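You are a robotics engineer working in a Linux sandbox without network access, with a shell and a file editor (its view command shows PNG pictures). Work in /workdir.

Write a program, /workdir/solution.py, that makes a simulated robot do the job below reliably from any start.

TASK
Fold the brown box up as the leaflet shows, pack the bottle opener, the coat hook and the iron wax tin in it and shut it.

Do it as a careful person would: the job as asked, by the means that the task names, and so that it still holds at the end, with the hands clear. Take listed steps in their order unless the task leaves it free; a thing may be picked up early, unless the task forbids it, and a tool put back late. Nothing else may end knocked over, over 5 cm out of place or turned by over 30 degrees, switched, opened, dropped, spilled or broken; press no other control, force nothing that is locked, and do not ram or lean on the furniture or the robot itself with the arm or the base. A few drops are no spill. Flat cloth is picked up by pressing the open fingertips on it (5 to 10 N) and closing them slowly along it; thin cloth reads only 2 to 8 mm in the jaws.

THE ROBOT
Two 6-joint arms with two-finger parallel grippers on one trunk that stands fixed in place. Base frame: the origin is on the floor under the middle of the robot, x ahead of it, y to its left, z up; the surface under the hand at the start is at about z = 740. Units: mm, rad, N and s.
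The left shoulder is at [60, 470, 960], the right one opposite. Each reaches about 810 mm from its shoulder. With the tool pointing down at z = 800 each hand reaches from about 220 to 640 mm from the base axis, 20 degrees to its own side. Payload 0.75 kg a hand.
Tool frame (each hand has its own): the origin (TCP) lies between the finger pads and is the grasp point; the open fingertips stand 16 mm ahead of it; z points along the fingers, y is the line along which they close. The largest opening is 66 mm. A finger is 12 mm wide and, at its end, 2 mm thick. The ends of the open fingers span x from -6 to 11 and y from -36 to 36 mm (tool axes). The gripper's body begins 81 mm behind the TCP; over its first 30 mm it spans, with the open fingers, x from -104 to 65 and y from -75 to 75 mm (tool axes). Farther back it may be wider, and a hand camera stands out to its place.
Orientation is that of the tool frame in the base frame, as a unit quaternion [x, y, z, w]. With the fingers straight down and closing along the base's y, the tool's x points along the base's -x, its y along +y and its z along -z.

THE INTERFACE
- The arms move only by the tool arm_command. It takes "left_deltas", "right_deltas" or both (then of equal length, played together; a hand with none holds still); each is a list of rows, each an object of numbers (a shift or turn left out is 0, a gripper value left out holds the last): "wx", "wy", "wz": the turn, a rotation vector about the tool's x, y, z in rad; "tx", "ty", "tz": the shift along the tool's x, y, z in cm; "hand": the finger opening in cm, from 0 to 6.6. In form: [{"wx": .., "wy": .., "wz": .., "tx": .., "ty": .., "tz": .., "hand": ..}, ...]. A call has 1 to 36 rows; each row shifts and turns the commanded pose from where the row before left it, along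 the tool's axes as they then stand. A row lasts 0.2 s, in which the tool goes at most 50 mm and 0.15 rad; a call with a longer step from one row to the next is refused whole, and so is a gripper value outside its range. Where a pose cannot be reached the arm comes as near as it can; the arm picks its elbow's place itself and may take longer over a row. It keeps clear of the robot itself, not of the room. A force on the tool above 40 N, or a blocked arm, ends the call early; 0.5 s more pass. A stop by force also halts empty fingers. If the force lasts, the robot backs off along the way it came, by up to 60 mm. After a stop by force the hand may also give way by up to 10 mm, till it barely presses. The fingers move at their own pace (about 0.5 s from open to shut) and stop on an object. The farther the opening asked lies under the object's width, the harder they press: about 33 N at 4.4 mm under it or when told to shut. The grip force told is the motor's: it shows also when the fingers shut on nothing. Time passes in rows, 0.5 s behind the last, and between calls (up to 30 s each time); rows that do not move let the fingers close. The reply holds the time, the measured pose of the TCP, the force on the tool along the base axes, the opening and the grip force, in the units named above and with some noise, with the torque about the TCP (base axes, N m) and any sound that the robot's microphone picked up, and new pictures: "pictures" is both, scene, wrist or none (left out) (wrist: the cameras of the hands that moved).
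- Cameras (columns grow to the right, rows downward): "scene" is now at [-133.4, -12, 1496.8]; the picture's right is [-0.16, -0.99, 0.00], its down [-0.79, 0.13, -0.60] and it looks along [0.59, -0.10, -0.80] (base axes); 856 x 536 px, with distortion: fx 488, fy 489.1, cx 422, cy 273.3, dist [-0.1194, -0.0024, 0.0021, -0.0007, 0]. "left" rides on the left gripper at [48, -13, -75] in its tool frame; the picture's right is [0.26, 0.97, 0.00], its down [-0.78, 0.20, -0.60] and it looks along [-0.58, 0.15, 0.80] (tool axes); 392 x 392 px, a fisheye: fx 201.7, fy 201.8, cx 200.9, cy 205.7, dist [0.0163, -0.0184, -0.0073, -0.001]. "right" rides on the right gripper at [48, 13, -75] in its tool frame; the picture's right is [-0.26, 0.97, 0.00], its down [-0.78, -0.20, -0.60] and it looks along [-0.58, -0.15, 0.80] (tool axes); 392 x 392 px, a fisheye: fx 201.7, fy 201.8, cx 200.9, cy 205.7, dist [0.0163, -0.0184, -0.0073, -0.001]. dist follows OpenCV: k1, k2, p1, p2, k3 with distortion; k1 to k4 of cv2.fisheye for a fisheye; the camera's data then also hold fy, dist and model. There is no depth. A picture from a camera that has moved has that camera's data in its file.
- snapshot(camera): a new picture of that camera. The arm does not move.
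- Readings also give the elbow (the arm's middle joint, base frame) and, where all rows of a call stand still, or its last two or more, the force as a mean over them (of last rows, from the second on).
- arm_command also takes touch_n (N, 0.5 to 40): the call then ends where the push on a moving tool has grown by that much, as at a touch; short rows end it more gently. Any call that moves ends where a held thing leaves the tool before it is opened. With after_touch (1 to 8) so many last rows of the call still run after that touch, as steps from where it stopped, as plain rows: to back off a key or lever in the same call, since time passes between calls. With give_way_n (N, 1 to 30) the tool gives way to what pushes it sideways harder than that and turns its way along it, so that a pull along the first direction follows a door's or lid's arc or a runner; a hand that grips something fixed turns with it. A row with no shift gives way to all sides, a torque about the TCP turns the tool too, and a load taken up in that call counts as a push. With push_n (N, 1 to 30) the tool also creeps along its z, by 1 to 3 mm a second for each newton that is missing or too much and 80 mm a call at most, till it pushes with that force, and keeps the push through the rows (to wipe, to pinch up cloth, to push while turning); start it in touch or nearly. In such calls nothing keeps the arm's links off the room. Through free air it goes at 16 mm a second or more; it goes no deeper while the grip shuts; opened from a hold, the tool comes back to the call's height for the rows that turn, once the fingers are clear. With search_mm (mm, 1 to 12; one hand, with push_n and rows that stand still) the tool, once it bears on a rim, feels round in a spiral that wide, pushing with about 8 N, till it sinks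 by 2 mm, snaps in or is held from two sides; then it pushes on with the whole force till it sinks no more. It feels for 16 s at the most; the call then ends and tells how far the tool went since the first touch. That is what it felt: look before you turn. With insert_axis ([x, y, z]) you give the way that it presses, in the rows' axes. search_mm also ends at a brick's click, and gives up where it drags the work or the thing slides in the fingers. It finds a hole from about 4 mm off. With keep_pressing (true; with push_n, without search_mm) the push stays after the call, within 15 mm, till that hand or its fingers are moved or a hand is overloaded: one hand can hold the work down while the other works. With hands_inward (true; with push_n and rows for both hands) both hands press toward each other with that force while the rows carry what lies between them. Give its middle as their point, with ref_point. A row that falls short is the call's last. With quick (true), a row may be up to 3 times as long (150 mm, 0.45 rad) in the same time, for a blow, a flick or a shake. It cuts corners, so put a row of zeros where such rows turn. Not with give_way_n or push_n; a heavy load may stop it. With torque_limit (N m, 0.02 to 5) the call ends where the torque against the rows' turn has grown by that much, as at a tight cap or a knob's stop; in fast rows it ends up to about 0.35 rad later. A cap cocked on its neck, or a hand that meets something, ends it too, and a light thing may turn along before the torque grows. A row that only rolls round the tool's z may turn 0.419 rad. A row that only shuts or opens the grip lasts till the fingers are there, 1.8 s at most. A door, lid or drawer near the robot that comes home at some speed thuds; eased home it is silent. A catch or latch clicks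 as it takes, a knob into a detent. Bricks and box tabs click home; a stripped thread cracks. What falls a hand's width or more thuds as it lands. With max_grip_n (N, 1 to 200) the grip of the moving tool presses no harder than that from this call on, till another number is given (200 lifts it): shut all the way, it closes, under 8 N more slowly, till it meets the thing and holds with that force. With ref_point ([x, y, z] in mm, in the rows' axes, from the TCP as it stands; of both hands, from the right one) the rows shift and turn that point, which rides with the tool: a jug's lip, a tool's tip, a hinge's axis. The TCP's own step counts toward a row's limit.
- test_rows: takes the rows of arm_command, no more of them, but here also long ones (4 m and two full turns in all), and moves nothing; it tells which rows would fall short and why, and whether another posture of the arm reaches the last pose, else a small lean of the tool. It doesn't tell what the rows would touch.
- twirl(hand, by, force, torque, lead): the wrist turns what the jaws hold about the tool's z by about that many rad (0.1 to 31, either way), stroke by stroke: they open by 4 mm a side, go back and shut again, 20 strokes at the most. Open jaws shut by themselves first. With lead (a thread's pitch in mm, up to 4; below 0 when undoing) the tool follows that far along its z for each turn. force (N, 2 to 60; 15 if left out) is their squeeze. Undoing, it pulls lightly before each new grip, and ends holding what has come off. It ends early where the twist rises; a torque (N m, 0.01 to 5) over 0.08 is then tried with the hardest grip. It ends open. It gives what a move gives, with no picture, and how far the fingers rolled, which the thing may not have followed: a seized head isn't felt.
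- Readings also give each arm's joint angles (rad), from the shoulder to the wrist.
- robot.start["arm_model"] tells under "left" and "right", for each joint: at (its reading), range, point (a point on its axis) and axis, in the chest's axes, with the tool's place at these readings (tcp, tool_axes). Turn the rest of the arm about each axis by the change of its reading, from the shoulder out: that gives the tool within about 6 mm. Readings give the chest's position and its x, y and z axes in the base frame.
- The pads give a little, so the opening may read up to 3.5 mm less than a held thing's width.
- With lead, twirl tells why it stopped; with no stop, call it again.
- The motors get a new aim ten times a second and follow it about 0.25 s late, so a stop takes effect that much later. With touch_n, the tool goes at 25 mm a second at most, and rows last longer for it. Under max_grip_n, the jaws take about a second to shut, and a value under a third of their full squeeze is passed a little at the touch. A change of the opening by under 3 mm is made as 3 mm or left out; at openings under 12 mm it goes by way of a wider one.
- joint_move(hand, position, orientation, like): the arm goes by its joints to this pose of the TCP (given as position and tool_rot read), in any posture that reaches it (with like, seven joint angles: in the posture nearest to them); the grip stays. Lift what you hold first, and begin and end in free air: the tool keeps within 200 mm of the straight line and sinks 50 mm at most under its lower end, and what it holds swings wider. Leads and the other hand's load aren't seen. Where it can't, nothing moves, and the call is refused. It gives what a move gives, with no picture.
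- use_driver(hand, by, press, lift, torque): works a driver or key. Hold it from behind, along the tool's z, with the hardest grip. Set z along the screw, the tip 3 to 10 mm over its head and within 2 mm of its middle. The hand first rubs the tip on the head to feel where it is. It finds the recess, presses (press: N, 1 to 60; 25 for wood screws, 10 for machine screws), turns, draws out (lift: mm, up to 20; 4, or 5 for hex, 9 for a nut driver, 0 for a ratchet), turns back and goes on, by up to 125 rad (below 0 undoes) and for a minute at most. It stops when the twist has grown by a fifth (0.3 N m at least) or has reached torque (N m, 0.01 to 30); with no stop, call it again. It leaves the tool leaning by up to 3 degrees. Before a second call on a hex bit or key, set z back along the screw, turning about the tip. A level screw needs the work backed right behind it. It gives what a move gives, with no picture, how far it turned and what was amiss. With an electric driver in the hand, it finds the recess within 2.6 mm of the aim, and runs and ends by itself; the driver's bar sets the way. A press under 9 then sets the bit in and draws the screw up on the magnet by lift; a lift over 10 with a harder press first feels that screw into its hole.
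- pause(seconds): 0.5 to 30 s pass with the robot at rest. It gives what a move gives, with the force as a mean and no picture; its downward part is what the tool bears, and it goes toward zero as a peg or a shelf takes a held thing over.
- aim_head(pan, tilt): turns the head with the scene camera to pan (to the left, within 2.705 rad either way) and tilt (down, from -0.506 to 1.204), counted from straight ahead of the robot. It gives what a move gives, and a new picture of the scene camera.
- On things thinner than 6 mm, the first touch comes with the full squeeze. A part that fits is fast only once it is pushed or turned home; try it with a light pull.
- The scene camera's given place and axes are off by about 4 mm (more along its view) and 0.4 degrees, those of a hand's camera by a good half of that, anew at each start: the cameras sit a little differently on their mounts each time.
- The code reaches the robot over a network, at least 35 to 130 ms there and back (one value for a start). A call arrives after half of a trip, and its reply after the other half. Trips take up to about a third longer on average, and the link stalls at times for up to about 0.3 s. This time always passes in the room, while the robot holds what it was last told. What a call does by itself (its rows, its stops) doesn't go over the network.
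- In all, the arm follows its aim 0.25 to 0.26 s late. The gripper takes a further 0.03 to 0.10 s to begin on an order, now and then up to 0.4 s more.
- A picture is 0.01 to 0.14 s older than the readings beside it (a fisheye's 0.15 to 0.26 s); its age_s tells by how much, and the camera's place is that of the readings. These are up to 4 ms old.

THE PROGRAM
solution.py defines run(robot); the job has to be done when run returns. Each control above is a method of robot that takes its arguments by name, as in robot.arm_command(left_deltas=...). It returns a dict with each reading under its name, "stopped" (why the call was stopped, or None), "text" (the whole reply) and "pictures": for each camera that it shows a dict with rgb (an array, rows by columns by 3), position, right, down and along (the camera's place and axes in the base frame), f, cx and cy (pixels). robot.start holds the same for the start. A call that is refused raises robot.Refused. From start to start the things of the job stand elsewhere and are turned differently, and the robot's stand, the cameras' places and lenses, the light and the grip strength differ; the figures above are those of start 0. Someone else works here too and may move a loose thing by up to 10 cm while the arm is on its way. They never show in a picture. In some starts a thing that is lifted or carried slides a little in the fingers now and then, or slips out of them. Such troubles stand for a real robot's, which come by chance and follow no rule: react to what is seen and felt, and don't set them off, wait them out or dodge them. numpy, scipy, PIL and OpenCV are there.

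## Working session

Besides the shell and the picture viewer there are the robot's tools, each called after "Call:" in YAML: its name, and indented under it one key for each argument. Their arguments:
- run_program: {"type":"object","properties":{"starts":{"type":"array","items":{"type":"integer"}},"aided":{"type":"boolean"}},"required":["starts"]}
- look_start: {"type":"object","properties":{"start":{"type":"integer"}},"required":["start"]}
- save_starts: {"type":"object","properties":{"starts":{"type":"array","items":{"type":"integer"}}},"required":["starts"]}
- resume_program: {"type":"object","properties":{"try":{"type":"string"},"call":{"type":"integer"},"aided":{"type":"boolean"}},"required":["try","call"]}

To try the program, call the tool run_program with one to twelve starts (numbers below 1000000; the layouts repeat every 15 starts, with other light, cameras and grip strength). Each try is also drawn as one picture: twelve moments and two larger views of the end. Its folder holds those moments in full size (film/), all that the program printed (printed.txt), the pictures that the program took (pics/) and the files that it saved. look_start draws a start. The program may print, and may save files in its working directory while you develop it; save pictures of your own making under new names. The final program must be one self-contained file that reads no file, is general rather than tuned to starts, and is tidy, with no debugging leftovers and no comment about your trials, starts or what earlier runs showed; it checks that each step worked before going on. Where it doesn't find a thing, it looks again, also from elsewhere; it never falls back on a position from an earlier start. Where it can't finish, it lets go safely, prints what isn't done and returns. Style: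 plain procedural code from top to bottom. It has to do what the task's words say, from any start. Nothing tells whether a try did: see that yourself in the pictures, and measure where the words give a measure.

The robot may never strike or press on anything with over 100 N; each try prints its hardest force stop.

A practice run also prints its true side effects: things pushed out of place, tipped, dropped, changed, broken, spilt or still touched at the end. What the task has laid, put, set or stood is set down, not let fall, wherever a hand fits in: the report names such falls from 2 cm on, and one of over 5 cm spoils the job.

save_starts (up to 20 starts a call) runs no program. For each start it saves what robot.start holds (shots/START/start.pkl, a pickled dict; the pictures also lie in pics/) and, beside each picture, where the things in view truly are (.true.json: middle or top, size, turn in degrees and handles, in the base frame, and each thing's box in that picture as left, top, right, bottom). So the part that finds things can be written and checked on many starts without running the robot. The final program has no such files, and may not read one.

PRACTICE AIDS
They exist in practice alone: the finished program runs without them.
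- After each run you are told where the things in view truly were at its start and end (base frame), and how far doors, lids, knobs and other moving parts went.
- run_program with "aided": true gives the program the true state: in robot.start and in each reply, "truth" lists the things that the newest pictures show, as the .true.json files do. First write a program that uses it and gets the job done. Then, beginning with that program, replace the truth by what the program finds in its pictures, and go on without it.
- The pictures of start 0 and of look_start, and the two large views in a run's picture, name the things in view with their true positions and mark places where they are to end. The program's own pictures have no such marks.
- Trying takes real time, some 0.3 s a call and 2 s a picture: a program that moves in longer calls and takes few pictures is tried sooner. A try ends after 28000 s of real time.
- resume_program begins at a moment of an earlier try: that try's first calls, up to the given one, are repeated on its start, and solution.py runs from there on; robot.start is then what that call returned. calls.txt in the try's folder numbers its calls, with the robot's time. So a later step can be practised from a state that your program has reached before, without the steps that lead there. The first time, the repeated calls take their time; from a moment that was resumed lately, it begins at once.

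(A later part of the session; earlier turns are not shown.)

Call:
run_program:
  starts: [2030,2031,2032,2033,2034,2035,2036,2037,2038,2039,2041,2042]
  aided: true

```text
start 2030: the program ran to its end; ended at 1383 s after 726 calls; force stops 0; side effects: none; picture: runs/090_start2030/film.png
truly, at the start (base frame, mm): brown box middle [367.0, 11.0, 741.0], turned -18.0 degrees; bottle opener middle [563.0, -195.0, 748.0], turned -20.0 degrees; brown box inside top [367.0, 13.0, 743.0], turned -18.0 degrees; coat hook middle [404.0, -214.0, 749.0], turned 166.0 degrees; iron wax tin middle [265.0, -255.0, 749.0], turned 66.0 degrees; brown box back wall middle [399.0, 107.0, 741.0], turned to -0.0 degrees (shut 90.0, open 0.0); brown box left side middle [256.0, 48.0, 741.0], turned to 0.0 degrees (shut 90.0, open 0.0); brown box left back ear middle [288.0, 143.0, 741.0], turned to 0.0 degrees (shut 90.0, open 0.0); brown box right front ear middle [444.0, -123.0, 741.0], turned to -0.0 degrees (shut 90.0, open 0.0); brown box inner wall middle [317.0, -137.0, 741.0], turned to -0.0 degrees (shut 90.0, open 0.0); brown box wall top middle [326.0, -111.0, 741.0], turned to -0.0 degrees (shut 90.0, open 0.0); brown box front wall middle [334.0, -85.0, 741.0], turned to -0.0 degrees (shut 90.0, open 0.0); brown box lid middle [429.0, 198.0, 741.0], turned to 0.0 degrees (shut 90.0, open 0.0); brown box right side middle [477.0, -26.0, 741.0], turned to 0.0 degrees (shut 90.0, open 0.0); brown box right back ear middle [508.0, 70.0, 741.0], turned to 0.0 degrees (shut 90.0, open 0.0); brown box left front ear middle [224.0, -49.0, 741.0], turned to -0.0 degrees (shut 90.0, open 0.0)
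truly, at the end (base frame, mm): brown box middle [347.0, 41.0, 741.0], turned 0.0 degrees; bottle opener middle [300.0, 44.0, 751.0], turned 89.0 degrees; brown box inside top [347.0, 43.0, 743.0], turned 0.0 degrees; coat hook middle [373.0, 43.0, 752.0], turned -90.0 degrees; iron wax tin middle [348.0, 21.0, 752.0], turned 97.0 degrees; brown box back wall middle [347.0, 119.0, 766.0], turned to 87.8 degrees (shut 90.0, open 0.0); brown box left back ear middle [283.0, 114.0, 766.0], turned to 91.6 degrees (shut 90.0, open 0.0); brown box right back ear middle [411.0, 113.0, 766.0], turned to 91.6 degrees (shut 90.0, open 0.0); brown box lid middle [347.0, 48.0, 788.0], turned to 94.1 degrees (shut 90.0, open 0.0); brown box wall top middle [346.0, -33.0, 791.0], turned to 81.0 degrees (shut 90.0, open 0.0); brown box front wall middle [346.0, -36.0, 766.0], turned to 89.5 degrees (shut 90.0, open 0.0); brown box left lid wing middle [260.0, 46.0, 769.0], turned to 89.7 degrees (shut 90.0, open 0.0); brown box inner wall middle [346.0, -29.0, 767.0], turned to 98.1 degrees (shut 90.0, open 0.0); brown box left side middle [255.0, 42.0, 766.0], turned to 89.7 degrees (shut 90.0, open 0.0); brown box lid flap middle [346.0, -24.0, 766.0], turned to 85.7 degrees (shut 90.0, open 0.0); brown box right lid wing middle [434.0, 45.0, 769.0], turned to 88.5 degrees (shut 90.0, open 0.0)
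truly, parts that move: brown box back wall turns from 90 (shut) to 0 (open) degrees: -0 at the start, -0.9 to 90.6 on the way, 87.8 at the end; brown box left side turns from 90 (shut) to 0 (open) degrees: 0 at the start, 0 to 146.1 on the way, 89.7 at the end; brown box left back ear turns from 90 (shut) to 0 (open) degrees: 0 at the start, -23.2 to 158 on the way, 91.6 at the end; brown box right front ear turns from 90 (shut) to 0 (open) degrees: -0 at the start, -19.7 to 147.3 on the way, 89.6 at the end; brown box inner wall turns from 90 (shut) to 0 (open) degrees: -0 at the start, -1.1 to 107.3 on the way, 98.1 at the end; brown box wall top turns from 90 (shut) to 0 (open) degrees: -0 at the start, -0.2 to 98.4 on the way, 81 at the end; brown box front wall turns from 90 (shut) to 0 (open) degrees: -0 at the start, -2.6 to 90.6 on the way, 89.5 at the end; brown box lid turns from 90 (shut) to 0 (open) degrees: 0 at the start, -1 to 94.1 on the way, 94.1 at the end
The box is folded, packed and shut.

start 2031: the program ran to its end; ended at 1390 s after 767 calls; force stops 1, the hardest at 40 N; side effects: none; picture: runs/090_start2031/film.png
truly, at the start (base frame, mm): brown box middle [399.0, 69.0, 741.0], turned 5.0 degrees; bottle opener middle [433.0, -167.0, 748.0], turned 175.0 degrees; brown box inside top [398.0, 71.0, 743.0], turned 5.0 degrees; coat hook middle [636.0, -250.0, 749.0], turned 56.0 degrees; iron wax tin middle [413.0, -251.0, 749.0], turned -52.0 degrees; brown box left side middle [283.0, 59.0, 741.0], turned to 0.0 degrees (shut 90.0, open 0.0); brown box back wall middle [390.0, 170.0, 741.0], turned to -0.0 degrees (shut 90.0, open 0.0); brown box inner wall middle [412.0, -87.0, 741.0], turned to -0.0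 degrees (shut 90.0, open 0.0); brown box left back ear middle [274.0, 159.0, 741.0], turned to 0.0 degrees (shut 90.0, open 0.0); brown box front wall middle [407.0, -32.0, 741.0], turned to -0.0 degrees (shut 90.0, open 0.0); brown box left front ear middle [292.0, -43.0, 741.0], turned to -0.0 degrees (shut 90.0, open 0.0); brown box wall top middle [410.0, -60.0, 741.0], turned to -0.0 degrees (shut 90.0, open 0.0); brown box right side middle [514.0, 79.0, 741.0], turned to 0.0 degrees (shut 90.0, open 0.0); brown box right back ear middle [506.0, 179.0, 741.0], turned to 0.0 degrees (shut 90.0, open 0.0); brown box lid middle [382.0, 265.0, 741.0], turned to 0.0 degrees (shut 90.0, open 0.0); brown box left lid wing middle [276.0, 260.0, 741.0], turned to 0.0 degrees (shut 90.0, open 0.0)
truly, at the end (base frame, mm): brown box middle [344.0, 40.0, 741.0], turned -1.0 degrees; bottle opener middle [296.0, 44.0, 751.0], turned 90.0 degrees; brown box inside top [344.0, 42.0, 743.0], turned -1.0 degrees; brown box back wall middle [345.0, 118.0, 766.0], turned to 87.6 degrees (shut 90.0, open 0.0); brown box left back ear middle [281.0, 114.0, 766.0], turned to 90.1 degrees (shut 90.0, open 0.0); brown box right back ear middle [409.0, 113.0, 766.0], turned to 90.2 degrees (shut 90.0, open 0.0); brown box lid middle [344.0, 47.0, 788.0], turned to 94.4 degrees (shut 90.0, open 0.0); brown box wall top middle [343.0, -33.0, 791.0], turned to 82.7 degrees (shut 90.0, open 0.0); brown box front wall middle [343.0, -37.0, 766.0], turned to 89.5 degrees (shut 90.0, open 0.0); brown box left lid wing middle [257.0, 46.0, 769.0], turned to 89.7 degrees (shut 90.0, open 0.0); brown box inner wall middle [343.0, -30.0, 767.0], turned to 96.4 degrees (shut 90.0, open 0.0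); brown box right lid wing middle [430.0, 44.0, 769.0], turned to 92.0 degrees (shut 90.0, open 0.0); brown box left side middle [252.0, 41.0, 766.0], turned to 89.6 degrees (shut 90.0, open 0.0); scrap tray middle [477.0, -730.0, 752.0], turned -90.0 degrees; brown box lid flap middle [343.0, -25.0, 765.0], turned to 85.4 degrees (shut 90.0, open 0.0); brown box right side middle [435.0, 39.0, 766.0], turned to 89.7 degrees (shut 90.0, open 0.0)
truly, parts that move: brown box left side turns from 90 (shut) to 0 (open) degrees: 0 at the start, 0 to 148.6 on the way, 89.6 at the end; brown box back wall turns from 90 (shut) to 0 (open) degrees: -0 at the start, -1 to 90.6 on the way, 87.6 at the end; brown box inner wall turns from 90 (shut) to 0 (open) degrees: -0 at the start, -0.9 to 108.8 on the way, 96.4 at the end; brown box left back ear turns from 90 (shut) to 0 (open) degrees: 0 at the start, -29.7 to 158.4 on the way, 90.1 at the end; brown box front wall turns from 90 (shut) to 0 (open) degrees: -0 at the start, -0.1 to 90.6 on the way, 89.5 at the end; brown box left front ear turns from 90 (shut) to 0 (open) degrees: -0 at the start, -29.1 to 146.9 on the way, 89.6 at the end; brown box wall top turns from 90 (shut) to 0 (open) degrees: -0 at the start, -0.2 to 98.4 on the way, 82.7 at the end; brown box right side turns from 90 (shut) to 0 (open) degrees: 0 at the start, 0 to 146.1 on the way, 89.7 at the end
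Trouble in folding the sides: the left arm was stopped on its way
The box is folded, packed and shut.

start 2032: the program ran to its end; ended at 1474 s after 820 calls; force stops 0; side effects: none; picture: runs/090_start2032/film.png
truly, at the start (base frame, mm): brown box middle [323.0, 109.0, 741.0], turned 2.0 degrees; bottle opener middle [255.0, -104.0, 748.0], turned 165.0 degrees; brown box inside top [323.0, 111.0, 743.0], turned 2.0 degrees; coat hook middle [462.0, -233.0, 749.0], turned 172.0 degrees; iron wax tin middle [338.0, -226.0, 749.0], turned -113.0 degrees; brown box front wall middle [326.0, 8.0, 741.0], turned to -0.0 degrees (shut 90.0, open 0.0); brown box right side middle [439.0, 113.0, 741.0], turned to 0.0 degrees (shut 90.0, open 0.0); brown box wall top middle [327.0, -20.0, 741.0], turned to -0.0 degrees (shut 90.0, open 0.0); brown box right front ear middle [442.0, 11.0, 741.0], turned to -0.0 degrees (shut 90.0, open 0.0); brown box inner wall middle [328.0, -47.0, 741.0], turned to -0.0 degrees (shut 90.0, open 0.0); brown box back wall middle [320.0, 211.0, 741.0], turned to -0.0 degrees (shut 90.0, open 0.0); brown box left side middle [207.0, 106.0, 741.0], turned to 0.0 degrees (shut 90.0, open 0.0); brown box left front ear middle [211.0, 3.0, 741.0], turned to -0.0 degrees (shut 90.0, open 0.0); brown box right back ear middle [436.0, 214.0, 741.0], turned to 0.0 degrees (shut 90.0, open 0.0); brown box left back ear middle [204.0, 206.0, 741.0], turned to 0.0 degrees (shut 90.0, open 0.0); brown box lid middle [317.0, 306.0, 741.0], turned to 0.0 degrees (shut 90.0, open 0.0)
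truly, at the end (base frame, mm): brown box middle [349.0, 47.0, 741.0], turned 2.0 degrees; bottle opener middle [302.0, 50.0, 751.0], turned 93.0 degrees; brown box inside top [349.0, 49.0, 743.0], turned 2.0 degrees; coat hook middle [375.0, 51.0, 752.0], turned -88.0 degrees; iron wax tin middle [352.0, 26.0, 752.0], turned -170.0 degrees; brown box back wall middle [347.0, 125.0, 766.0], turned to 87.8 degrees (shut 90.0, open 0.0); brown box left back ear middle [283.0, 118.0, 766.0], turned to 91.5 degrees (shut 90.0, open 0.0); brown box right back ear middle [411.0, 121.0, 766.0], turned to 91.6 degrees (shut 90.0, open 0.0); scrap tray middle [377.0, -680.0, 752.0], turned -90.0 degrees; brown box lid middle [348.0, 54.0, 788.0], turned to 94.3 degrees (shut 90.0, open 0.0); brown box left lid wing middle [261.0, 49.0, 769.0], turned to 89.7 degrees (shut 90.0, open 0.0); brown box wall top middle [351.0, -26.0, 791.0], turned to 80.2 degrees (shut 90.0, open 0.0); brown box right lid wing middle [435.0, 54.0, 769.0], turned to 91.1 degrees (shut 90.0, open 0.0); brown box left side middle [257.0, 45.0, 766.0], turned to 89.8 degrees (shut 90.0, open 0.0); brown box right side middle [440.0, 50.0, 766.0], turned to 89.7 degrees (shut 90.0, open 0.0); brown box front wall middle [351.0, -30.0, 766.0], turned to 89.5 degrees (shut 90.0, open 0.0)
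truly, parts that move: brown box front wall turns from 90 (shut) to 0 (open) degrees: -0 at the start, -1.5 to 90.8 on the way, 89.5 at the end; brown box right side turns from 90 (shut) to 0 (open) degrees: 0 at the start, 0 to 143.6 on the way, 89.7 at the end; brown box wall top turns from 90 (shut) to 0 (open) degrees: -0 at the start, -0.2 to 97.9 on the way, 80.2 at the end; brown box right front ear turns from 90 (shut) to 0 (open) degrees: -0 at the start, -16.2 to 146.8 on the way, 89.6 at the end; brown box inner wall turns from 90 (shut) to 0 (open) degrees: -0 at the start, -1.4 to 109 on the way, 98.8 at the end; brown box back wall turns from 90 (shut) to 0 (open) degrees: -0 at the start, -1.1 to 90.7 on the way, 87.8 at the end; brown box left side turns from 90 (shut) to 0 (open) degrees: 0 at the start, 0 to 143.8 on the way, 89.8 at the end; brown box left front ear turns from 90 (shut) to 0 (open) degrees: -0 at the start, -17.1 to 147.3 on the way, 89.6 at the end
The box is folded, packed and shut.

start 2033: the program ran to its end; ended at 1447 s after 802 calls; force stops 1, the hardest at 40 N; side effects: none; picture: runs/090_start2033/film.png
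truly, at the start (base frame, mm): brown box middle [441.0, 164.0, 741.0], turned 0.0 degrees; bottle opener middle [375.0, -138.0, 748.0], turned 12.0 degrees; brown box inside top [441.0, 166.0, 743.0], turned 0.0 degrees; coat hook middle [643.0, -240.0, 749.0], turned 4.0 degrees; iron wax tin middle [375.0, -242.0, 749.0], turned -61.0 degrees; brown box left front ear middle [326.0, 61.0, 741.0], turned to -0.0 degrees (shut 90.0, open 0.0); brown box left side middle [325.0, 164.0, 741.0], turned to 0.0 degrees (shut 90.0, open 0.0); brown box left back ear middle [325.0, 264.0, 741.0], turned to 0.0 degrees (shut 90.0, open 0.0); brown box front wall middle [442.0, 63.0, 741.0], turned to -0.0 degrees (shut 90.0, open 0.0); brown box wall top middle [442.0, 35.0, 741.0], turned to -0.0 degrees (shut 90.0, open 0.0); brown box inner wall middle [442.0, 8.0, 741.0], turned to -0.0 degrees (shut 90.0, open 0.0); brown box back wall middle [441.0, 266.0, 741.0], turned to -0.0 degrees (shut 90.0, open 0.0); brown box left lid wing middle [334.0, 364.0, 741.0], turned to 0.0 degrees (shut 90.0, open 0.0); brown box right front ear middle [558.0, 63.0, 741.0], turned to -0.0 degrees (shut 90.0, open 0.0); brown box right side middle [557.0, 165.0, 741.0], turned to 0.0 degrees (shut 90.0, open 0.0); brown box lid middle [440.0, 362.0, 741.0], turned to 0.0 degrees (shut 90.0, open 0.0)
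truly, at the end (base frame, mm): brown box middle [339.0, 38.0, 741.0], turned 0.0 degrees; bottle opener middle [288.0, 42.0, 751.0], turned 89.0 degrees; brown box inside top [339.0, 40.0, 743.0], turned 0.0 degrees; iron wax tin middle [337.0, 18.0, 752.0], turned 29.0 degrees; brown box back wall middle [339.0, 116.0, 766.0], turned to 87.7 degrees (shut 90.0, open 0.0); scrap tray middle [477.0, -630.0, 752.0], turned -90.0 degrees; brown box left back ear middle [275.0, 112.0, 766.0], turned to 89.4 degrees (shut 90.0, open 0.0); brown box right back ear middle [403.0, 111.0, 766.0], turned to 90.9 degrees (shut 90.0, open 0.0); brown box lid middle [339.0, 45.0, 788.0], turned to 94.3 degrees (shut 90.0, open 0.0); brown box wall top middle [338.0, -35.0, 791.0], turned to 82.3 degrees (shut 90.0, open 0.0); brown box front wall middle [338.0, -38.0, 766.0], turned to 89.5 degrees (shut 90.0, open 0.0); brown box left lid wing middle [252.0, 43.0, 769.0], turned to 90.3 degrees (shut 90.0, open 0.0); brown box inner wall middle [338.0, -31.0, 767.0], turned to 96.8 degrees (shut 90.0, open 0.0); brown box right lid wing middle [425.0, 42.0, 769.0], turned to 91.2 degrees (shut 90.0, open 0.0); brown box left side middle [247.0, 39.0, 766.0], turned to 89.6 degrees (shut 90.0, open 0.0); brown box lid flap middle [338.0, -27.0, 765.0], turned to 85.5 degrees (shut 90.0, open 0.0)
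truly, parts that move: brown box left front ear turns from 90 (shut) to 0 (open) degrees: -0 at the start, -27.9 to 148.5 on the way, 89.6 at the end; brown box left side turns from 90 (shut) to 0 (open) degrees: 0 at the start, 0 to 146.5 on the way, 89.6 at the end; brown box left back ear turns from 90 (shut) to 0 (open) degrees: 0 at the start, -27.9 to 157.6 on the way, 89.4 at the end; brown box front wall turns from 90 (shut) to 0 (open) degrees: -0 at the start, -3.1 to 90.5 on the way, 89.5 at the end; brown box wall top turns from 90 (shut) to 0 (open) degrees: -0 at the start, -0.1 to 97.9 on the way, 82.3 at the end; brown box inner wall turns from 90 (shut) to 0 (open) degrees: -0 at the start, -1.4 to 109.8 on the way, 96.8 at the end; brown box back wall turns from 90 (shut) to 0 (open) degrees: -0 at the start, -0.8 to 90.6 on the way, 87.7 at the end; brown box left lid wing turns from 90 (shut) to 0 (open) degrees: 0 at the start, 0 to 155.2 on the way, 90.3 at the end
Trouble in folding the wings: the left arm was stopped on its way
The box is folded, packed and shut.

start 2034: the program ran to its end; ended at 1260 s after 700 calls; force stops 0; side effects: none; picture: runs/090_start2034/film.png
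truly, at the start (base frame, mm): brown box middle [410.0, 57.0, 741.0], turned 7.0 degrees; bottle opener middle [505.0, -203.0, 748.0], turned -104.0 degrees; brown box inside top [410.0, 58.0, 743.0], turned 7.0 degrees; coat hook middle [374.0, -240.0, 749.0], turned 39.0 degrees; iron wax tin middle [659.0, -203.0, 749.0], turned 107.0 degrees; brown box left side middle [295.0, 43.0, 741.0], turned to 0.0 degrees (shut 90.0, open 0.0); brown box left back ear middle [283.0, 143.0, 741.0], turned to 0.0 degrees (shut 90.0, open 0.0); brown box back wall middle [398.0, 157.0, 741.0], turned to -0.0 degrees (shut 90.0, open 0.0); brown box inner wall middle [429.0, -99.0, 741.0], turned to -0.0 degrees (shut 90.0, open 0.0); brown box left front ear middle [308.0, -59.0, 741.0], turned to -0.0 degrees (shut 90.0, open 0.0); brown box front wall middle [423.0, -44.0, 741.0], turned to -0.0 degrees (shut 90.0, open 0.0); brown box wall top middle [426.0, -72.0, 741.0], turned to -0.0 degrees (shut 90.0, open 0.0); brown box right side middle [526.0, 71.0, 741.0], turned to 0.0 degrees (shut 90.0, open 0.0); brown box left lid wing middle [281.0, 243.0, 741.0], turned to 0.0 degrees (shut 90.0, open 0.0); brown box lid middle [387.0, 253.0, 741.0], turned to 0.0 degrees (shut 90.0, open 0.0); brown box right back ear middle [513.0, 171.0, 741.0], turned to 0.0 degrees (shut 90.0, open 0.0)
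truly, at the end (base frame, mm): brown box middle [337.0, 36.0, 741.0], turned -1.0 degrees; bottle opener middle [286.0, 39.0, 751.0], turned 88.0 degrees; brown box inside top [337.0, 37.0, 743.0], turned -1.0 degrees; coat hook middle [362.0, 39.0, 752.0], turned -90.0 degrees; brown box back wall middle [338.0, 113.0, 766.0], turned to 87.6 degrees (shut 90.0, open 0.0); brown box left back ear middle [274.0, 110.0, 766.0], turned to 90.0 degrees (shut 90.0, open 0.0); brown box right back ear middle [402.0, 108.0, 766.0], turned to 89.9 degrees (shut 90.0, open 0.0); brown box lid middle [337.0, 43.0, 789.0], turned to 93.8 degrees (shut 90.0, open 0.0); brown box wall top middle [336.0, -38.0, 791.0], turned to 81.4 degrees (shut 90.0, open 0.0); brown box front wall middle [336.0, -41.0, 766.0], turned to 89.5 degrees (shut 90.0, open 0.0); brown box left lid wing middle [250.0, 41.0, 770.0], turned to 89.5 degrees (shut 90.0, open 0.0); brown box inner wall middle [336.0, -34.0, 767.0], turned to 97.7 degrees (shut 90.0, open 0.0); brown box left front ear middle [273.0, -37.0, 766.0], turned to 89.6 degrees (shut 90.0, open 0.0); brown box left side middle [245.0, 37.0, 766.0], turned to 89.7 degrees (shut 90.0, open 0.0); brown box right lid wing middle [424.0, 39.0, 770.0], turned to 87.9 degrees (shut 90.0, open 0.0); brown box lid flap middle [336.0, -29.0, 767.0], turned to 86.0 degrees (shut 90.0, open 0.0)
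truly, parts that move: brown box left side turns from 90 (shut) to 0 (open) degrees: 0 at the start, 0 to 145.6 on the way, 89.7 at the end; brown box left back ear turns from 90 (shut) to 0 (open) degrees: 0 at the start, -21.8 to 158.9 on the way, 90 at the end; brown box back wall turns from 90 (shut) to 0 (open) degrees: -0 at the start, -0.9 to 90.7 on the way, 87.6 at the end; brown box inner wall turns from 90 (shut) to 0 (open) degrees: -0 at the start, -1.5 to 109.9 on the way, 97.7 at the end; brown box left front ear turns from 90 (shut) to 0 (open) degrees: -0 at the start, -21.4 to 147 on the way, 89.6 at the end; brown box front wall turns from 90 (shut) to 0 (open) degrees: -0 at the start, -1.3 to 90.7 on the way, 89.5 at the end; brown box wall top turns from 90 (shut) to 0 (open) degrees: -0 at the start, -0.2 to 98.5 on the way, 81.4 at the end; brown box right side turns from 90 (shut) to 0 (open) degrees: 0 at the start, 0 to 144.1 on the way, 89.7 at the end
The box is folded, packed and shut.

start 2035: the program ran to its end; ended at 1509 s after 818 calls; force stops 1, the hardest at 40 N; side effects: none; picture: runs/090_start2035/film.png
truly, at the start (base frame, mm): brown box middle [406.0, 96.0, 741.0], turned 34.0 degrees; bottle opener middle [322.0, -144.0, 748.0], turned 157.0 degrees; brown box inside top [405.0, 97.0, 743.0], turned 34.0 degrees; coat hook middle [400.0, -255.0, 749.0], turned -89.0 degrees; iron wax tin middle [521.0, -321.0, 749.0], turned 31.0 degrees; brown box left back ear middle [254.0, 115.0, 741.0], turned to 0.0 degrees (shut 90.0, open 0.0); brown box left side middle [310.0, 31.0, 741.0], turned to 0.0 degrees (shut 90.0, open 0.0); brown box back wall middle [350.0, 180.0, 741.0], turned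 to -0.0 degrees (shut 90.0, open 0.0); brown box left lid wing middle [207.0, 204.0, 741.0], turned to 0.0 degrees (shut 90.0, open 0.0); brown box left front ear middle [367.0, -54.0, 741.0], turned to -0.0 degrees (shut 90.0, open 0.0); brown box lid middle [297.0, 260.0, 741.0], turned to -0.0 degrees (shut 90.0, open 0.0); brown box front wall middle [462.0, 11.0, 741.0], turned to -0.0 degrees (shut 90.0, open 0.0); brown box wall top middle [478.0, -12.0, 741.0], turned to -0.0 degrees (shut 90.0, open 0.0); brown box inner wall middle [493.0, -35.0, 741.0], turned to -0.0 degrees (shut 90.0, open 0.0); brown box right back ear middle [447.0, 244.0, 741.0], turned to 0.0 degrees (shut 90.0, open 0.0); brown box right side middle [503.0, 160.0, 741.0], turned to 0.0 degrees (shut 90.0, open 0.0)
truly, at the end (base frame, mm): brown box middle [339.0, 37.0, 741.0], turned -1.0 degrees; bottle opener middle [291.0, 39.0, 751.0], turned 90.0 degrees; brown box inside top [339.0, 38.0, 743.0], turned -1.0 degrees; coat hook middle [365.0, 42.0, 752.0], turned -90.0 degrees; brown box back wall middle [340.0, 114.0, 766.0], turned to 87.8 degrees (shut 90.0, open 0.0); brown box left back ear middle [276.0, 110.0, 766.0], turned to 91.4 degrees (shut 90.0, open 0.0); brown box right back ear middle [404.0, 108.0, 766.0], turned to 91.4 degrees (shut 90.0, open 0.0); scrap tray middle [427.0, -680.0, 752.0], turned -90.0 degrees; brown box lid middle [339.0, 44.0, 788.0], turned to 94.2 degrees (shut 90.0, open 0.0); brown box wall top middle [338.0, -37.0, 791.0], turned to 81.2 degrees (shut 90.0, open 0.0); brown box front wall middle [338.0, -40.0, 766.0], turned to 89.5 degrees (shut 90.0, open 0.0); brown box left lid wing middle [252.0, 42.0, 769.0], turned to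 90.4 degrees (shut 90.0, open 0.0); brown box inner wall middle [338.0, -33.0, 767.0], turned to 97.9 degrees (shut 90.0, open 0.0); brown box left front ear middle [276.0, -36.0, 766.0], turned to 89.6 degrees (shut 90.0, open 0.0); brown box left side middle [248.0, 38.0, 766.0], turned to 89.8 degrees (shut 90.0, open 0.0); brown box right lid wing middle [426.0, 40.0, 769.0], turned to 92.3 degrees (shut 90.0, open 0.0)
truly, parts that move: brown box left back ear turns from 90 (shut) to 0 (open) degrees: 0 at the start, -24.4 to 158 on the way, 91.4 at the end; brown box left side turns from 90 (shut) to 0 (open) degrees: 0 at the start, 0 to 144.9 on the way, 89.8 at the end; brown box back wall turns from 90 (shut) to 0 (open) degrees: -0 at the start, -0.9 to 90.7 on the way, 87.8 at the end; brown box left lid wing turns from 90 (shut) to 0 (open) degrees: 0 at the start, 0 to 157 on the way, 90.4 at the end; brown box left front ear turns from 90 (shut) to 0 (open) degrees: -0 at the start, -24.4 to 147.4 on the way, 89.6 at the end; brown box lid turns from 90 (shut) to 0 (open) degrees: -0 at the start, -0.6 to 94.2 on the way, 94.2 at the end; brown box front wall turns from 90 (shut) to 0 (open) degrees: -0 at the start, -1.6 to 90.6 on the way, 89.5 at the end; brown box wall top turns from 90 (shut) to 0 (open) degrees: -0 at the start, -0.3 to 98.2 on the way, 81.2 at the end
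Trouble in folding the sides: the left arm was stopped on its way
The box is folded, packed and shut.

start 2036: the program ran to its end; ended at 1388 s after 736 calls; force stops 0; side effects: none; picture: runs/090_start2036/film.png
truly, at the start (base frame, mm): brown box middle [424.0, 92.0, 741.0], turned -15.0 degrees; bottle opener middle [414.0, -218.0, 748.0], turned 165.0 degrees; brown box inside top [424.0, 93.0, 743.0], turned -15.0 degrees; coat hook middle [531.0, -126.0, 749.0], turned 5.0 degrees; iron wax tin middle [593.0, -215.0, 749.0], turned 67.0 degrees; brown box left side middle [312.0, 123.0, 741.0], turned to 0.0 degrees (shut 90.0, open 0.0); brown box left front ear middle [284.0, 24.0, 741.0], turned to -0.0 degrees (shut 90.0, open 0.0); brown box left back ear middle [339.0, 220.0, 741.0], turned to 0.0 degrees (shut 90.0, open 0.0); brown box front wall middle [397.0, -6.0, 741.0], turned to -0.0 degrees (shut 90.0, open 0.0); brown box wall top middle [389.0, -33.0, 741.0], turned to -0.0 degrees (shut 90.0, open 0.0); brown box back wall middle [451.0, 189.0, 741.0], turned to -0.0 degrees (shut 90.0, open 0.0); brown box inner wall middle [382.0, -59.0, 741.0], turned to 0.0 degrees (shut 90.0, open 0.0); brown box right side middle [536.0, 61.0, 741.0], turned to 0.0 degrees (shut 90.0, open 0.0); brown box left lid wing middle [375.0, 313.0, 741.0], turned to 0.0 degrees (shut 90.0, open 0.0); brown box right front ear middle [508.0, -38.0, 741.0], turned to -0.0 degrees (shut 90.0, open 0.0); brown box lid middle [476.0, 282.0, 741.0], turned to 0.0 degrees (shut 90.0, open 0.0)
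truly, at the end (base frame, mm): brown box middle [340.0, 42.0, 741.0], turned 0.0 degrees; bottle opener middle [291.0, 48.0, 751.0], turned 90.0 degrees; brown box inside top [340.0, 44.0, 743.0], turned 0.0 degrees; scrap tray middle [427.0, -630.0, 752.0], turned -90.0 degrees; brown box back wall middle [339.0, 120.0, 766.0], turned to 87.7 degrees (shut 90.0, open 0.0); brown box left back ear middle [275.0, 115.0, 766.0], turned to 90.6 degrees (shut 90.0, open 0.0); brown box right back ear middle [404.0, 115.0, 766.0], turned to 90.6 degrees (shut 90.0, open 0.0); brown box lid middle [340.0, 49.0, 788.0], turned to 94.4 degrees (shut 90.0, open 0.0); brown box wall top middle [340.0, -31.0, 791.0], turned to 80.7 degrees (shut 90.0, open 0.0); brown box left lid wing middle [253.0, 46.0, 769.0], turned to 89.7 degrees (shut 90.0, open 0.0); brown box front wall middle [340.0, -35.0, 766.0], turned to 89.5 degrees (shut 90.0, open 0.0); brown box right lid wing middle [427.0, 47.0, 769.0], turned to 90.8 degrees (shut 90.0, open 0.0); brown box inner wall middle [340.0, -28.0, 767.0], turned to 98.4 degrees (shut 90.0, open 0.0); brown box left side middle [248.0, 42.0, 766.0], turned to 89.7 degrees (shut 90.0, open 0.0); brown box right side middle [431.0, 43.0, 766.0], turned to 89.7 degrees (shut 90.0, open 0.0)
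truly, parts that move: brown box left side turns from 90 (shut) to 0 (open) degrees: 0 at the start, 0 to 147.9 on the way, 89.7 at the end; brown box left front ear turns from 90 (shut) to 0 (open) degrees: -0 at the start, -27.8 to 148 on the way, 89.6 at the end; brown box left back ear turns from 90 (shut) to 0 (open) degrees: 0 at the start, -27.8 to 157.5 on the way, 90.6 at the end; brown box front wall turns from 90 (shut) to 0 (open) degrees: -0 at the start, -0.7 to 90.6 on the way, 89.5 at the end; brown box wall top turns from 90 (shut) to 0 (open) degrees: -0 at the start, -0.2 to 98.3 on the way, 80.7 at the end; brown box back wall turns from 90 (shut) to 0 (open) degrees: -0 at the start, -0.6 to 90.6 on the way, 87.7 at the end; brown box inner wall turns from 90 (shut) to 0 (open) degrees: 0 at the start, -0.9 to 109.8 on the way, 98.4 at the end; brown box right side turns from 90 (shut) to 0 (open) degrees: 0 at the start, 0 to 146.7 on the way, 89.7 at the end
The box is folded, packed and shut.

start 2037: the program ran to its end; ended at 1422 s after 761 calls; force stops 0; side effects: none; picture: runs/090_start2037/film.png
truly, at the start (base frame, mm): brown box middle [431.0, 54.0, 741.0], turned 4.0 degrees; bottle opener middle [628.0, -167.0, 748.0], turned 15.0 degrees; brown box inside top [431.0, 56.0, 743.0], turned 4.0 degrees; coat hook middle [582.0, -328.0, 749.0], turned -23.0 degrees; iron wax tin middle [488.0, -208.0, 749.0], turned 119.0 degrees; brown box left side middle [315.0, 45.0, 741.0], turned to 0.0 degrees (shut 90.0, open 0.0); brown box left back ear middle [307.0, 146.0, 741.0], turned to 0.0 degrees (shut 90.0, open 0.0); brown box left front ear middle [323.0, -57.0, 741.0], turned to -0.0 degrees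 (shut 90.0, open 0.0); brown box inner wall middle [443.0, -102.0, 741.0], turned to -0.0 degrees (shut 90.0, open 0.0); brown box back wall middle [423.0, 155.0, 741.0], turned to -0.0 degrees (shut 90.0, open 0.0); brown box left lid wing middle [310.0, 246.0, 741.0], turned to 0.0 degrees (shut 90.0, open 0.0); brown box wall top middle [441.0, -75.0, 741.0], turned to -0.0 degrees (shut 90.0, open 0.0); brown box front wall middle [439.0, -47.0, 741.0], turned to -0.0 degrees (shut 90.0, open 0.0); brown box lid middle [416.0, 251.0, 741.0], turned to 0.0 degrees (shut 90.0, open 0.0); brown box right side middle [547.0, 63.0, 741.0], turned to 0.0 degrees (shut 90.0, open 0.0); brown box right front ear middle [554.0, -39.0, 741.0], turned to -0.0 degrees (shut 90.0, open 0.0)
truly, at the end (base frame, mm): brown box middle [343.0, 41.0, 741.0], turned 0.0 degrees; brown box inside top [343.0, 42.0, 743.0], turned 0.0 degrees; coat hook middle [370.0, 42.0, 752.0], turned -89.0 degrees; iron wax tin middle [345.0, 25.0, 752.0], turned -150.0 degrees; brown box back wall middle [344.0, 118.0, 766.0], turned to 87.8 degrees (shut 90.0, open 0.0); brown box left back ear middle [280.0, 114.0, 766.0], turned to 89.4 degrees (shut 90.0, open 0.0); brown box right back ear middle [408.0, 114.0, 766.0], turned to 89.9 degrees (shut 90.0, open 0.0); brown box lid middle [343.0, 47.0, 787.0], turned to 94.8 degrees (shut 90.0, open 0.0); brown box wall top middle [343.0, -33.0, 791.0], turned to 81.6 degrees (shut 90.0, open 0.0); brown box left lid wing middle [256.0, 46.0, 768.0], turned to 90.3 degrees (shut 90.0, open 0.0); brown box front wall middle [343.0, -36.0, 766.0], turned to 89.5 degrees (shut 90.0, open 0.0); brown box right lid wing middle [430.0, 45.0,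 768.0], turned to 90.3 degrees (shut 90.0, open 0.0); brown box left side middle [252.0, 41.0, 766.0], turned to 89.6 degrees (shut 90.0, open 0.0); brown box inner wall middle [343.0, -29.0, 767.0], turned to 97.5 degrees (shut 90.0, open 0.0); brown box right side middle [435.0, 40.0, 766.0], turned to 89.7 degrees (shut 90.0, open 0.0); brown box lid flap middle [343.0, -25.0, 764.0], turned to 85.0 degrees (shut 90.0, open 0.0)
truly, parts that move: brown box left side turns from 90 (shut) to 0 (open) degrees: 0 at the start, 0 to 146.9 on the way, 89.6 at the end; brown box left back ear turns from 90 (shut) to 0 (open) degrees: 0 at the start, -28.4 to 157.2 on the way, 89.4 at the end; brown box left front ear turns from 90 (shut) to 0 (open) degrees: -0 at the start, -28.5 to 148.3 on the way, 89.6 at the end; brown box inner wall turns from 90 (shut) to 0 (open) degrees: -0 at the start, -1.4 to 110.5 on the way, 97.5 at the end; brown box back wall turns from 90 (shut) to 0 (open) degrees: -0 at the start, -0.8 to 90.6 on the way, 87.8 at the end; brown box left lid wing turns from 90 (shut) to 0 (open) degrees: 0 at the start, 0 to 156.1 on the way, 90.3 at the end; brown box wall top turns from 90 (shut) to 0 (open) degrees: -0 at the start, -0.2 to 97.9 on the way, 81.6 at the end; brown box front wall turns from 90 (shut) to 0 (open) degrees: -0 at the start, -2.6 to 90.6 on the way, 89.5 at the end
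The box is folded, packed and shut.

start 2038: the program ran to its end; ended at 1366 s after 761 calls; force stops 0; side effects: none; picture: runs/090_start2038/film.png
truly, at the start (base frame, mm): brown box middle [413.0, 79.0, 741.0], turned 10.0 degrees; bottle opener middle [403.0, -243.0, 748.0], turned 6.0 degrees; brown box inside top [413.0, 81.0, 743.0], turned 10.0 degrees; coat hook middle [646.0, -157.0, 749.0], turned 73.0 degrees; iron wax tin middle [570.0, -294.0, 749.0], turned -35.0 degrees; brown box left side middle [299.0, 59.0, 741.0], turned to 0.0 degrees (shut 90.0, open 0.0); brown box left front ear middle [317.0, -42.0, 741.0], turned to -0.0 degrees (shut 90.0, open 0.0); brown box left back ear middle [281.0, 158.0, 741.0], turned to 0.0 degrees (shut 90.0, open 0.0); brown box front wall middle [431.0, -20.0, 741.0], turned to -0.0 degrees (shut 90.0, open 0.0); brown box back wall middle [395.0, 179.0, 741.0], turned to -0.0 degrees (shut 90.0, open 0.0); brown box inner wall middle [441.0, -75.0, 741.0], turned to -0.0 degrees (shut 90.0, open 0.0); brown box wall top middle [436.0, -48.0, 741.0], turned to -0.0 degrees (shut 90.0, open 0.0); brown box left lid wing middle [274.0, 258.0, 741.0], turned to 0.0 degrees (shut 90.0, open 0.0); brown box lid middle [378.0, 273.0, 741.0], turned to 0.0 degrees (shut 90.0, open 0.0); brown box right side middle [528.0, 100.0, 741.0], turned to 0.0 degrees (shut 90.0, open 0.0); brown box right front ear middle [546.0, -1.0, 741.0], turned to -0.0 degrees (shut 90.0, open 0.0)
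truly, at the end (base frame, mm): brown box middle [341.0, 39.0, 741.0], turned 0.0 degrees; bottle opener middle [289.0, 41.0, 751.0], turned 90.0 degrees; brown box inside top [341.0, 40.0, 743.0], turned 0.0 degrees; brown box back wall middle [341.0, 116.0, 766.0], turned to 87.7 degrees (shut 90.0, open 0.0); brown box left back ear middle [277.0, 112.0, 766.0], turned to 90.7 degrees (shut 90.0, open 0.0); brown box right back ear middle [405.0, 111.0, 766.0], turned to 90.8 degrees (shut 90.0, open 0.0); brown box lid middle [341.0, 46.0, 788.0], turned to 94.0 degrees (shut 90.0, open 0.0); brown box wall top middle [340.0, -35.0, 791.0], turned to 81.0 degrees (shut 90.0, open 0.0); brown box left lid wing middle [253.0, 44.0, 770.0], turned to 89.5 degrees (shut 90.0, open 0.0); brown box front wall middle [340.0, -38.0, 766.0], turned to 89.5 degrees (shut 90.0, open 0.0); brown box right lid wing middle [427.0, 43.0, 770.0], turned to 92.7 degrees (shut 90.0, open 0.0); brown box left side middle [249.0, 40.0, 766.0], turned to 89.7 degrees (shut 90.0, open 0.0); brown box inner wall middle [340.0, -31.0, 767.0], turned to 98.0 degrees (shut 90.0, open 0.0); scrap tray middle [477.0, -730.0, 752.0], turned -90.0 degrees; brown box right side middle [432.0, 38.0, 766.0], turned to 89.7 degrees (shut 90.0, open 0.0); brown box lid flap middle [340.0, -26.0, 766.0], turned to 85.7 degrees (shut 90.0, open 0.0)
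truly, parts that move: brown box left side turns from 90 (shut) to 0 (open) degrees: 0 at the start, 0 to 146.2 on the way, 89.7 at the end; brown box left front ear turns from 90 (shut) to 0 (open) degrees: -0 at the start, -27.8 to 147.4 on the way, 89.6 at the end; brown box left back ear turns from 90 (shut) to 0 (open) degrees: 0 at the start, -27.8 to 158 on the way, 90.7 at the end; brown box front wall turns from 90 (shut) to 0 (open) degrees: -0 at the start, -0.6 to 90.5 on the way, 89.5 at the end; brown box back wall turns from 90 (shut) to 0 (open) degrees: -0 at the start, -0.7 to 90.6 on the way, 87.7 at the end; brown box inner wall turns from 90 (shut) to 0 (open) degrees: -0 at the start, -1 to 109.6 on the way, 98 at the end; brown box wall top turns from 90 (shut) to 0 (open) degrees: -0 at the start, -0.2 to 98.3 on the way, 81 at the end; brown box left lid wing turns from 90 (shut) to 0 (open) degrees: 0 at the start, 0 to 155.6 on the way, 89.5 at the end
The box is folded, packed and shut.

start 2039: the program ran to its end; ended at 1361 s after 759 calls; force stops 0; side effects: none; picture: runs/090_start2039/film.png
truly, at the start (base frame, mm): brown box middle [431.0, 166.0, 741.0], turned 5.0 degrees; bottle opener middle [318.0, -108.0, 748.0], turned -123.0 degrees; brown box inside top [431.0, 168.0, 743.0], turned 5.0 degrees; coat hook middle [366.0, -299.0, 749.0], turned 46.0 degrees; iron wax tin middle [504.0, -215.0, 749.0], turned 140.0 degrees; brown box left side middle [315.0, 157.0, 741.0], turned to 0.0 degrees (shut 90.0, open 0.0); brown box left front ear middle [323.0, 55.0, 741.0], turned to -0.0 degrees (shut 90.0, open 0.0); brown box inner wall middle [443.0, 10.0, 741.0], turned to 0.0 degrees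 (shut 90.0, open 0.0); brown box left back ear middle [307.0, 257.0, 741.0], turned to 0.0 degrees (shut 90.0, open 0.0); brown box front wall middle [439.0, 65.0, 741.0], turned to -0.0 degrees (shut 90.0, open 0.0); brown box wall top middle [441.0, 37.0, 741.0], turned to -0.0 degrees (shut 90.0, open 0.0); brown box back wall middle [423.0, 267.0, 741.0], turned to -0.0 degrees (shut 90.0, open 0.0); brown box left lid wing middle [309.0, 357.0, 741.0], turned to 0.0 degrees (shut 90.0, open 0.0); brown box right side middle [546.0, 175.0, 741.0], turned to 0.0 degrees (shut 90.0, open 0.0); brown box right front ear middle [555.0, 73.0, 741.0], turned to -0.0 degrees (shut 90.0, open 0.0); brown box lid middle [415.0, 363.0, 741.0], turned to 0.0 degrees (shut 90.0, open 0.0)
truly, at the end (base frame, mm): brown box middle [342.0, 39.0, 741.0], turned 0.0 degrees; bottle opener middle [293.0, 42.0, 751.0], turned 90.0 degrees; brown box inside top [342.0, 41.0, 743.0], turned 0.0 degrees; coat hook middle [366.0, 45.0, 752.0], turned -89.0 degrees; iron wax tin middle [340.0, 23.0, 752.0], turned -130.0 degrees; brown box back wall middle [342.0, 117.0, 766.0], turned to 87.7 degrees (shut 90.0, open 0.0); brown box left back ear middle [278.0, 112.0, 766.0], turned to 90.9 degrees (shut 90.0, open 0.0); brown box right back ear middle [406.0, 112.0, 766.0], turned to 91.0 degrees (shut 90.0, open 0.0); scrap tray middle [427.0, -680.0, 752.0], turned -90.0 degrees; brown box lid middle [342.0, 46.0, 789.0], turned to 93.8 degrees (shut 90.0, open 0.0); brown box wall top middle [342.0, -34.0, 791.0], turned to 84.0 degrees (shut 90.0, open 0.0); brown box left lid wing middle [255.0, 43.0, 770.0], turned to 90.6 degrees (shut 90.0, open 0.0); brown box front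 wall middle [343.0, -38.0, 766.0], turned to 89.4 degrees (shut 90.0, open 0.0); brown box right lid wing middle [429.0, 44.0, 770.0], turned to 91.8 degrees (shut 90.0, open 0.0); brown box left side middle [251.0, 39.0, 766.0], turned to 89.7 degrees (shut 90.0, open 0.0); brown box inner wall middle [342.0, -31.0, 767.0], turned to 95.1 degrees (shut 90.0, open 0.0)
truly, parts that move: brown box left side turns from 90 (shut) to 0 (open) degrees: 0 at the start, 0 to 148.1 on the way, 89.7 at the end; brown box left front ear turns from 90 (shut) to 0 (open) degrees: -0 at the start, -27.8 to 147.8 on the way, 89.6 at the end; brown box inner wall turns from 90 (shut) to 0 (open) degrees: 0 at the start, -1.1 to 109.1 on the way, 95.1 at the end; brown box left back ear turns from 90 (shut) to 0 (open) degrees: 0 at the start, -27.8 to 157.6 on the way, 90.9 at the end; brown box front wall turns from 90 (shut) to 0 (open) degrees: -0 at the start, -1.5 to 90.6 on the way, 89.4 at the end; brown box wall top turns from 90 (shut) to 0 (open) degrees: -0 at the start, -0.2 to 98.3 on the way, 84 at the end; brown box back wall turns from 90 (shut) to 0 (open) degrees: -0 at the start, -0.8 to 90.6 on the way, 87.7 at the end; brown box left lid wing turns from 90 (shut) to 0 (open) degrees: 0 at the start, 0 to 157.3 on the way, 90.6 at the end
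The box is folded, packed and shut.

start 2041: the program ran to its end; ended at 1384 s after 760 calls; force stops 0; side effects: none; picture: runs/090_start2041/film.png
truly, at the start (base frame, mm): brown box middle [424.0, 103.0, 741.0], turned 31.0 degrees; bottle opener middle [426.0, -146.0, 748.0], turned -125.0 degrees; brown box inside top [423.0, 105.0, 743.0], turned 31.0 degrees; coat hook middle [578.0, -239.0, 749.0], turned -35.0 degrees; iron wax tin middle [378.0, -281.0, 749.0], turned 72.0 degrees; brown box left side middle [324.0, 44.0, 741.0], turned to 0.0 degrees (shut 90.0, open 0.0); brown box left back ear middle [273.0, 130.0, 741.0], turned to 0.0 degrees (shut 90.0, open 0.0); brown box left front ear middle [377.0, -44.0, 741.0], turned to -0.0 degrees (shut 90.0, open 0.0); brown box back wall middle [372.0, 190.0, 741.0], turned to -0.0 degrees (shut 90.0, open 0.0); brown box left lid wing middle [230.0, 221.0, 741.0], turned to 0.0 degrees (shut 90.0, open 0.0); brown box inner wall middle [504.0, -31.0, 741.0], turned to -0.0 degrees (shut 90.0, open 0.0); brown box wall top middle [490.0, -8.0, 741.0], turned to -0.0 degrees (shut 90.0, open 0.0); brown box front wall middle [476.0, 16.0, 741.0], turned to -0.0 degrees (shut 90.0, open 0.0); brown box lid middle [323.0, 273.0, 741.0], turned to -0.0 degrees (shut 90.0, open 0.0); brown box right side middle [524.0, 163.0, 741.0], turned to 0.0 degrees (shut 90.0, open 0.0); brown box right back ear middle [472.0, 249.0, 741.0], turned to 0.0 degrees (shut 90.0, open 0.0)
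truly, at the end (base frame, mm): brown box middle [344.0, 32.0, 741.0], turned 0.0 degrees; bottle opener middle [296.0, 31.0, 751.0], turned 89.0 degrees; brown box inside top [344.0, 34.0, 743.0], turned 0.0 degrees; coat hook middle [371.0, 37.0, 752.0], turned -89.0 degrees; iron wax tin middle [344.0, 12.0, 752.0], turned 163.0 degrees; brown box back wall middle [344.0, 109.0, 766.0], turned to 87.8 degrees (shut 90.0, open 0.0); brown box left back ear middle [280.0, 104.0, 766.0], turned to 91.8 degrees (shut 90.0, open 0.0); brown box right back ear middle [409.0, 104.0, 766.0], turned to 91.8 degrees (shut 90.0, open 0.0); scrap tray middle [477.0, -680.0, 752.0], turned -90.0 degrees; brown box lid middle [344.0, 39.0, 788.0], turned to 94.0 degrees (shut 90.0, open 0.0); brown box wall top middle [344.0, -42.0, 791.0], turned to 82.0 degrees (shut 90.0, open 0.0); brown box front wall middle [344.0, -45.0, 766.0], turned to 89.5 degrees (shut 90.0, open 0.0); brown box left lid wing middle [257.0, 36.0, 769.0], turned to 90.2 degrees (shut 90.0, open 0.0); brown box inner wall middle [344.0, -38.0, 767.0], turned to 97.1 degrees (shut 90.0, open 0.0); brown box right lid wing middle [431.0, 36.0, 769.0], turned to 90.5 degrees (shut 90.0, open 0.0); brown box left side middle [253.0, 32.0, 766.0], turned to 89.7 degrees (shut 90.0, open 0.0)
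truly, parts that move: brown box left side turns from 90 (shut) to 0 (open) degrees: 0 at the start, 0 to 146.8 on the way, 89.7 at the end; brown box left back ear turns from 90 (shut) to 0 (open) degrees: 0 at the start, -27.9 to 158.5 on the way, 91.8 at the end; brown box left front ear turns from 90 (shut) to 0 (open) degrees: -0 at the start, -27.9 to 146.9 on the way, 89.6 at the end; brown box back wall turns from 90 (shut) to 0 (open) degrees: -0 at the start, -0.9 to 90.6 on the way, 87.8 at the end; brown box left lid wing turns from 90 (shut) to 0 (open) degrees: 0 at the start, 0 to 155.3 on the way, 90.2 at the end; brown box inner wall turns from 90 (shut) to 0 (open) degrees: -0 at the start, -0.9 to 109.9 on the way, 97.1 at the end; brown box wall top turns from 90 (shut) to 0 (open) degrees: -0 at the start, -0.1 to 98.2 on the way, 82 at the end; brown box front wall turns from 90 (shut) to 0 (open) degrees: -0 at the start, -5.4 to 90.6 on the way, 89.5 at the end
The box is folded, packed and shut.

start 2042: the program ran to its end; ended at 1846 s after 1029 calls; force stops 0; side effects: none; picture: runs/090_start2042/film.png
truly, at the start (base frame, mm): brown box middle [448.0, 73.0, 741.0], turned -21.0 degrees; bottle opener middle [345.0, -273.0, 748.0], turned -87.0 degrees; brown box inside top [448.0, 75.0, 743.0], turned -21.0 degrees; coat hook middle [528.0, -336.0, 749.0], turned 5.0 degrees; iron wax tin middle [459.0, -231.0, 749.0], turned 28.0 degrees; brown box left side middle [339.0, 114.0, 741.0], turned to 0.0 degrees (shut 90.0, open 0.0); brown box left front ear middle [303.0, 18.0, 741.0], turned to -0.0 degrees (shut 90.0, open 0.0); brown box front wall middle [412.0, -22.0, 741.0], turned to -0.0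 degrees (shut 90.0, open 0.0); brown box left back ear middle [375.0, 208.0, 741.0], turned to 0.0 degrees (shut 90.0, open 0.0); brown box wall top middle [402.0, -48.0, 741.0], turned to -0.0 degrees (shut 90.0, open 0.0); brown box inner wall middle [392.0, -73.0, 741.0], turned to 0.0 degrees (shut 90.0, open 0.0); brown box back wall middle [483.0, 168.0, 741.0], turned to -0.0 degrees (shut 90.0, open 0.0); brown box right side middle [556.0, 32.0, 741.0], turned to 0.0 degrees (shut 90.0, open 0.0); brown box right front ear middle [520.0, -64.0, 741.0], turned to -0.0 degrees (shut 90.0, open 0.0); brown box left lid wing middle [420.0, 298.0, 741.0], turned to 0.0 degrees (shut 90.0, open 0.0); brown box lid middle [518.0, 257.0, 741.0], turned to 0.0 degrees (shut 90.0, open 0.0)
truly, at the end (base frame, mm): brown box middle [345.0, 39.0, 741.0], turned 0.0 degrees; bottle opener middle [296.0, 42.0, 751.0], turned 90.0 degrees; brown box inside top [345.0, 40.0, 743.0], turned 0.0 degrees; brown box back wall middle [345.0, 116.0, 766.0], turned to 87.9 degrees (shut 90.0, open 0.0); brown box left back ear middle [281.0, 112.0, 766.0], turned to 89.9 degrees (shut 90.0, open 0.0); brown box right back ear middle [409.0, 112.0, 766.0], turned to 89.9 degrees (shut 90.0, open 0.0); brown box lid middle [345.0, 45.0, 787.0], turned to 94.7 degrees (shut 90.0, open 0.0); brown box wall top middle [345.0, -35.0, 791.0], turned to 80.8 degrees (shut 90.0, open 0.0); brown box left lid wing middle [258.0, 43.0, 768.0], turned to 90.1 degrees (shut 90.0, open 0.0); brown box front wall middle [345.0, -38.0, 766.0], turned to 89.5 degrees (shut 90.0, open 0.0); brown box right lid wing middle [431.0, 43.0, 768.0], turned to 92.0 degrees (shut 90.0, open 0.0);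 brown box left side middle [253.0, 39.0, 766.0], turned to 89.7 degrees (shut 90.0, open 0.0); brown box inner wall middle [345.0, -31.0, 767.0], turned to 98.3 degrees (shut 90.0, open 0.0); brown box right side middle [437.0, 39.0, 766.0], turned to 89.7 degrees (shut 90.0, open 0.0); brown box lid flap middle [345.0, -27.0, 764.0], turned to 85.1 degrees (shut 90.0, open 0.0)
truly, parts that move: brown box left side turns from 90 (shut) to 0 (open) degrees: 0 at the start, 0 to 144 on the way, 89.7 at the end; brown box left front ear turns from 90 (shut) to 0 (open) degrees: -0 at the start, -17.3 to 147.7 on the way, 89.6 at the end; brown box front wall turns from 90 (shut) to 0 (open) degrees: -0 at the start, -2.3 to 90.6 on the way, 89.5 at the end; brown box left back ear turns from 90 (shut) to 0 (open) degrees: 0 at the start, -17.6 to 158.9 on the way, 89.9 at the end; brown box wall top turns from 90 (shut) to 0 (open) degrees: -0 at the start, -0.2 to 98.4 on the way, 80.8 at the end; brown box inner wall turns from 90 (shut) to 0 (open) degrees: 0 at the start, -1.3 to 109.2 on the way, 98.3 at the end; brown box back wall turns from 90 (shut) to 0 (open) degrees: -0 at the start, -1 to 90.6 on the way, 87.9 at the end; brown box right side turns from 90 (shut) to 0 (open) degrees: 0 at the start, 0 to 147.6 on the way, 89.7 at the end
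Trouble in folding the wings: the far wing panel does not stay folded
The box is folded, packed and shut.
```

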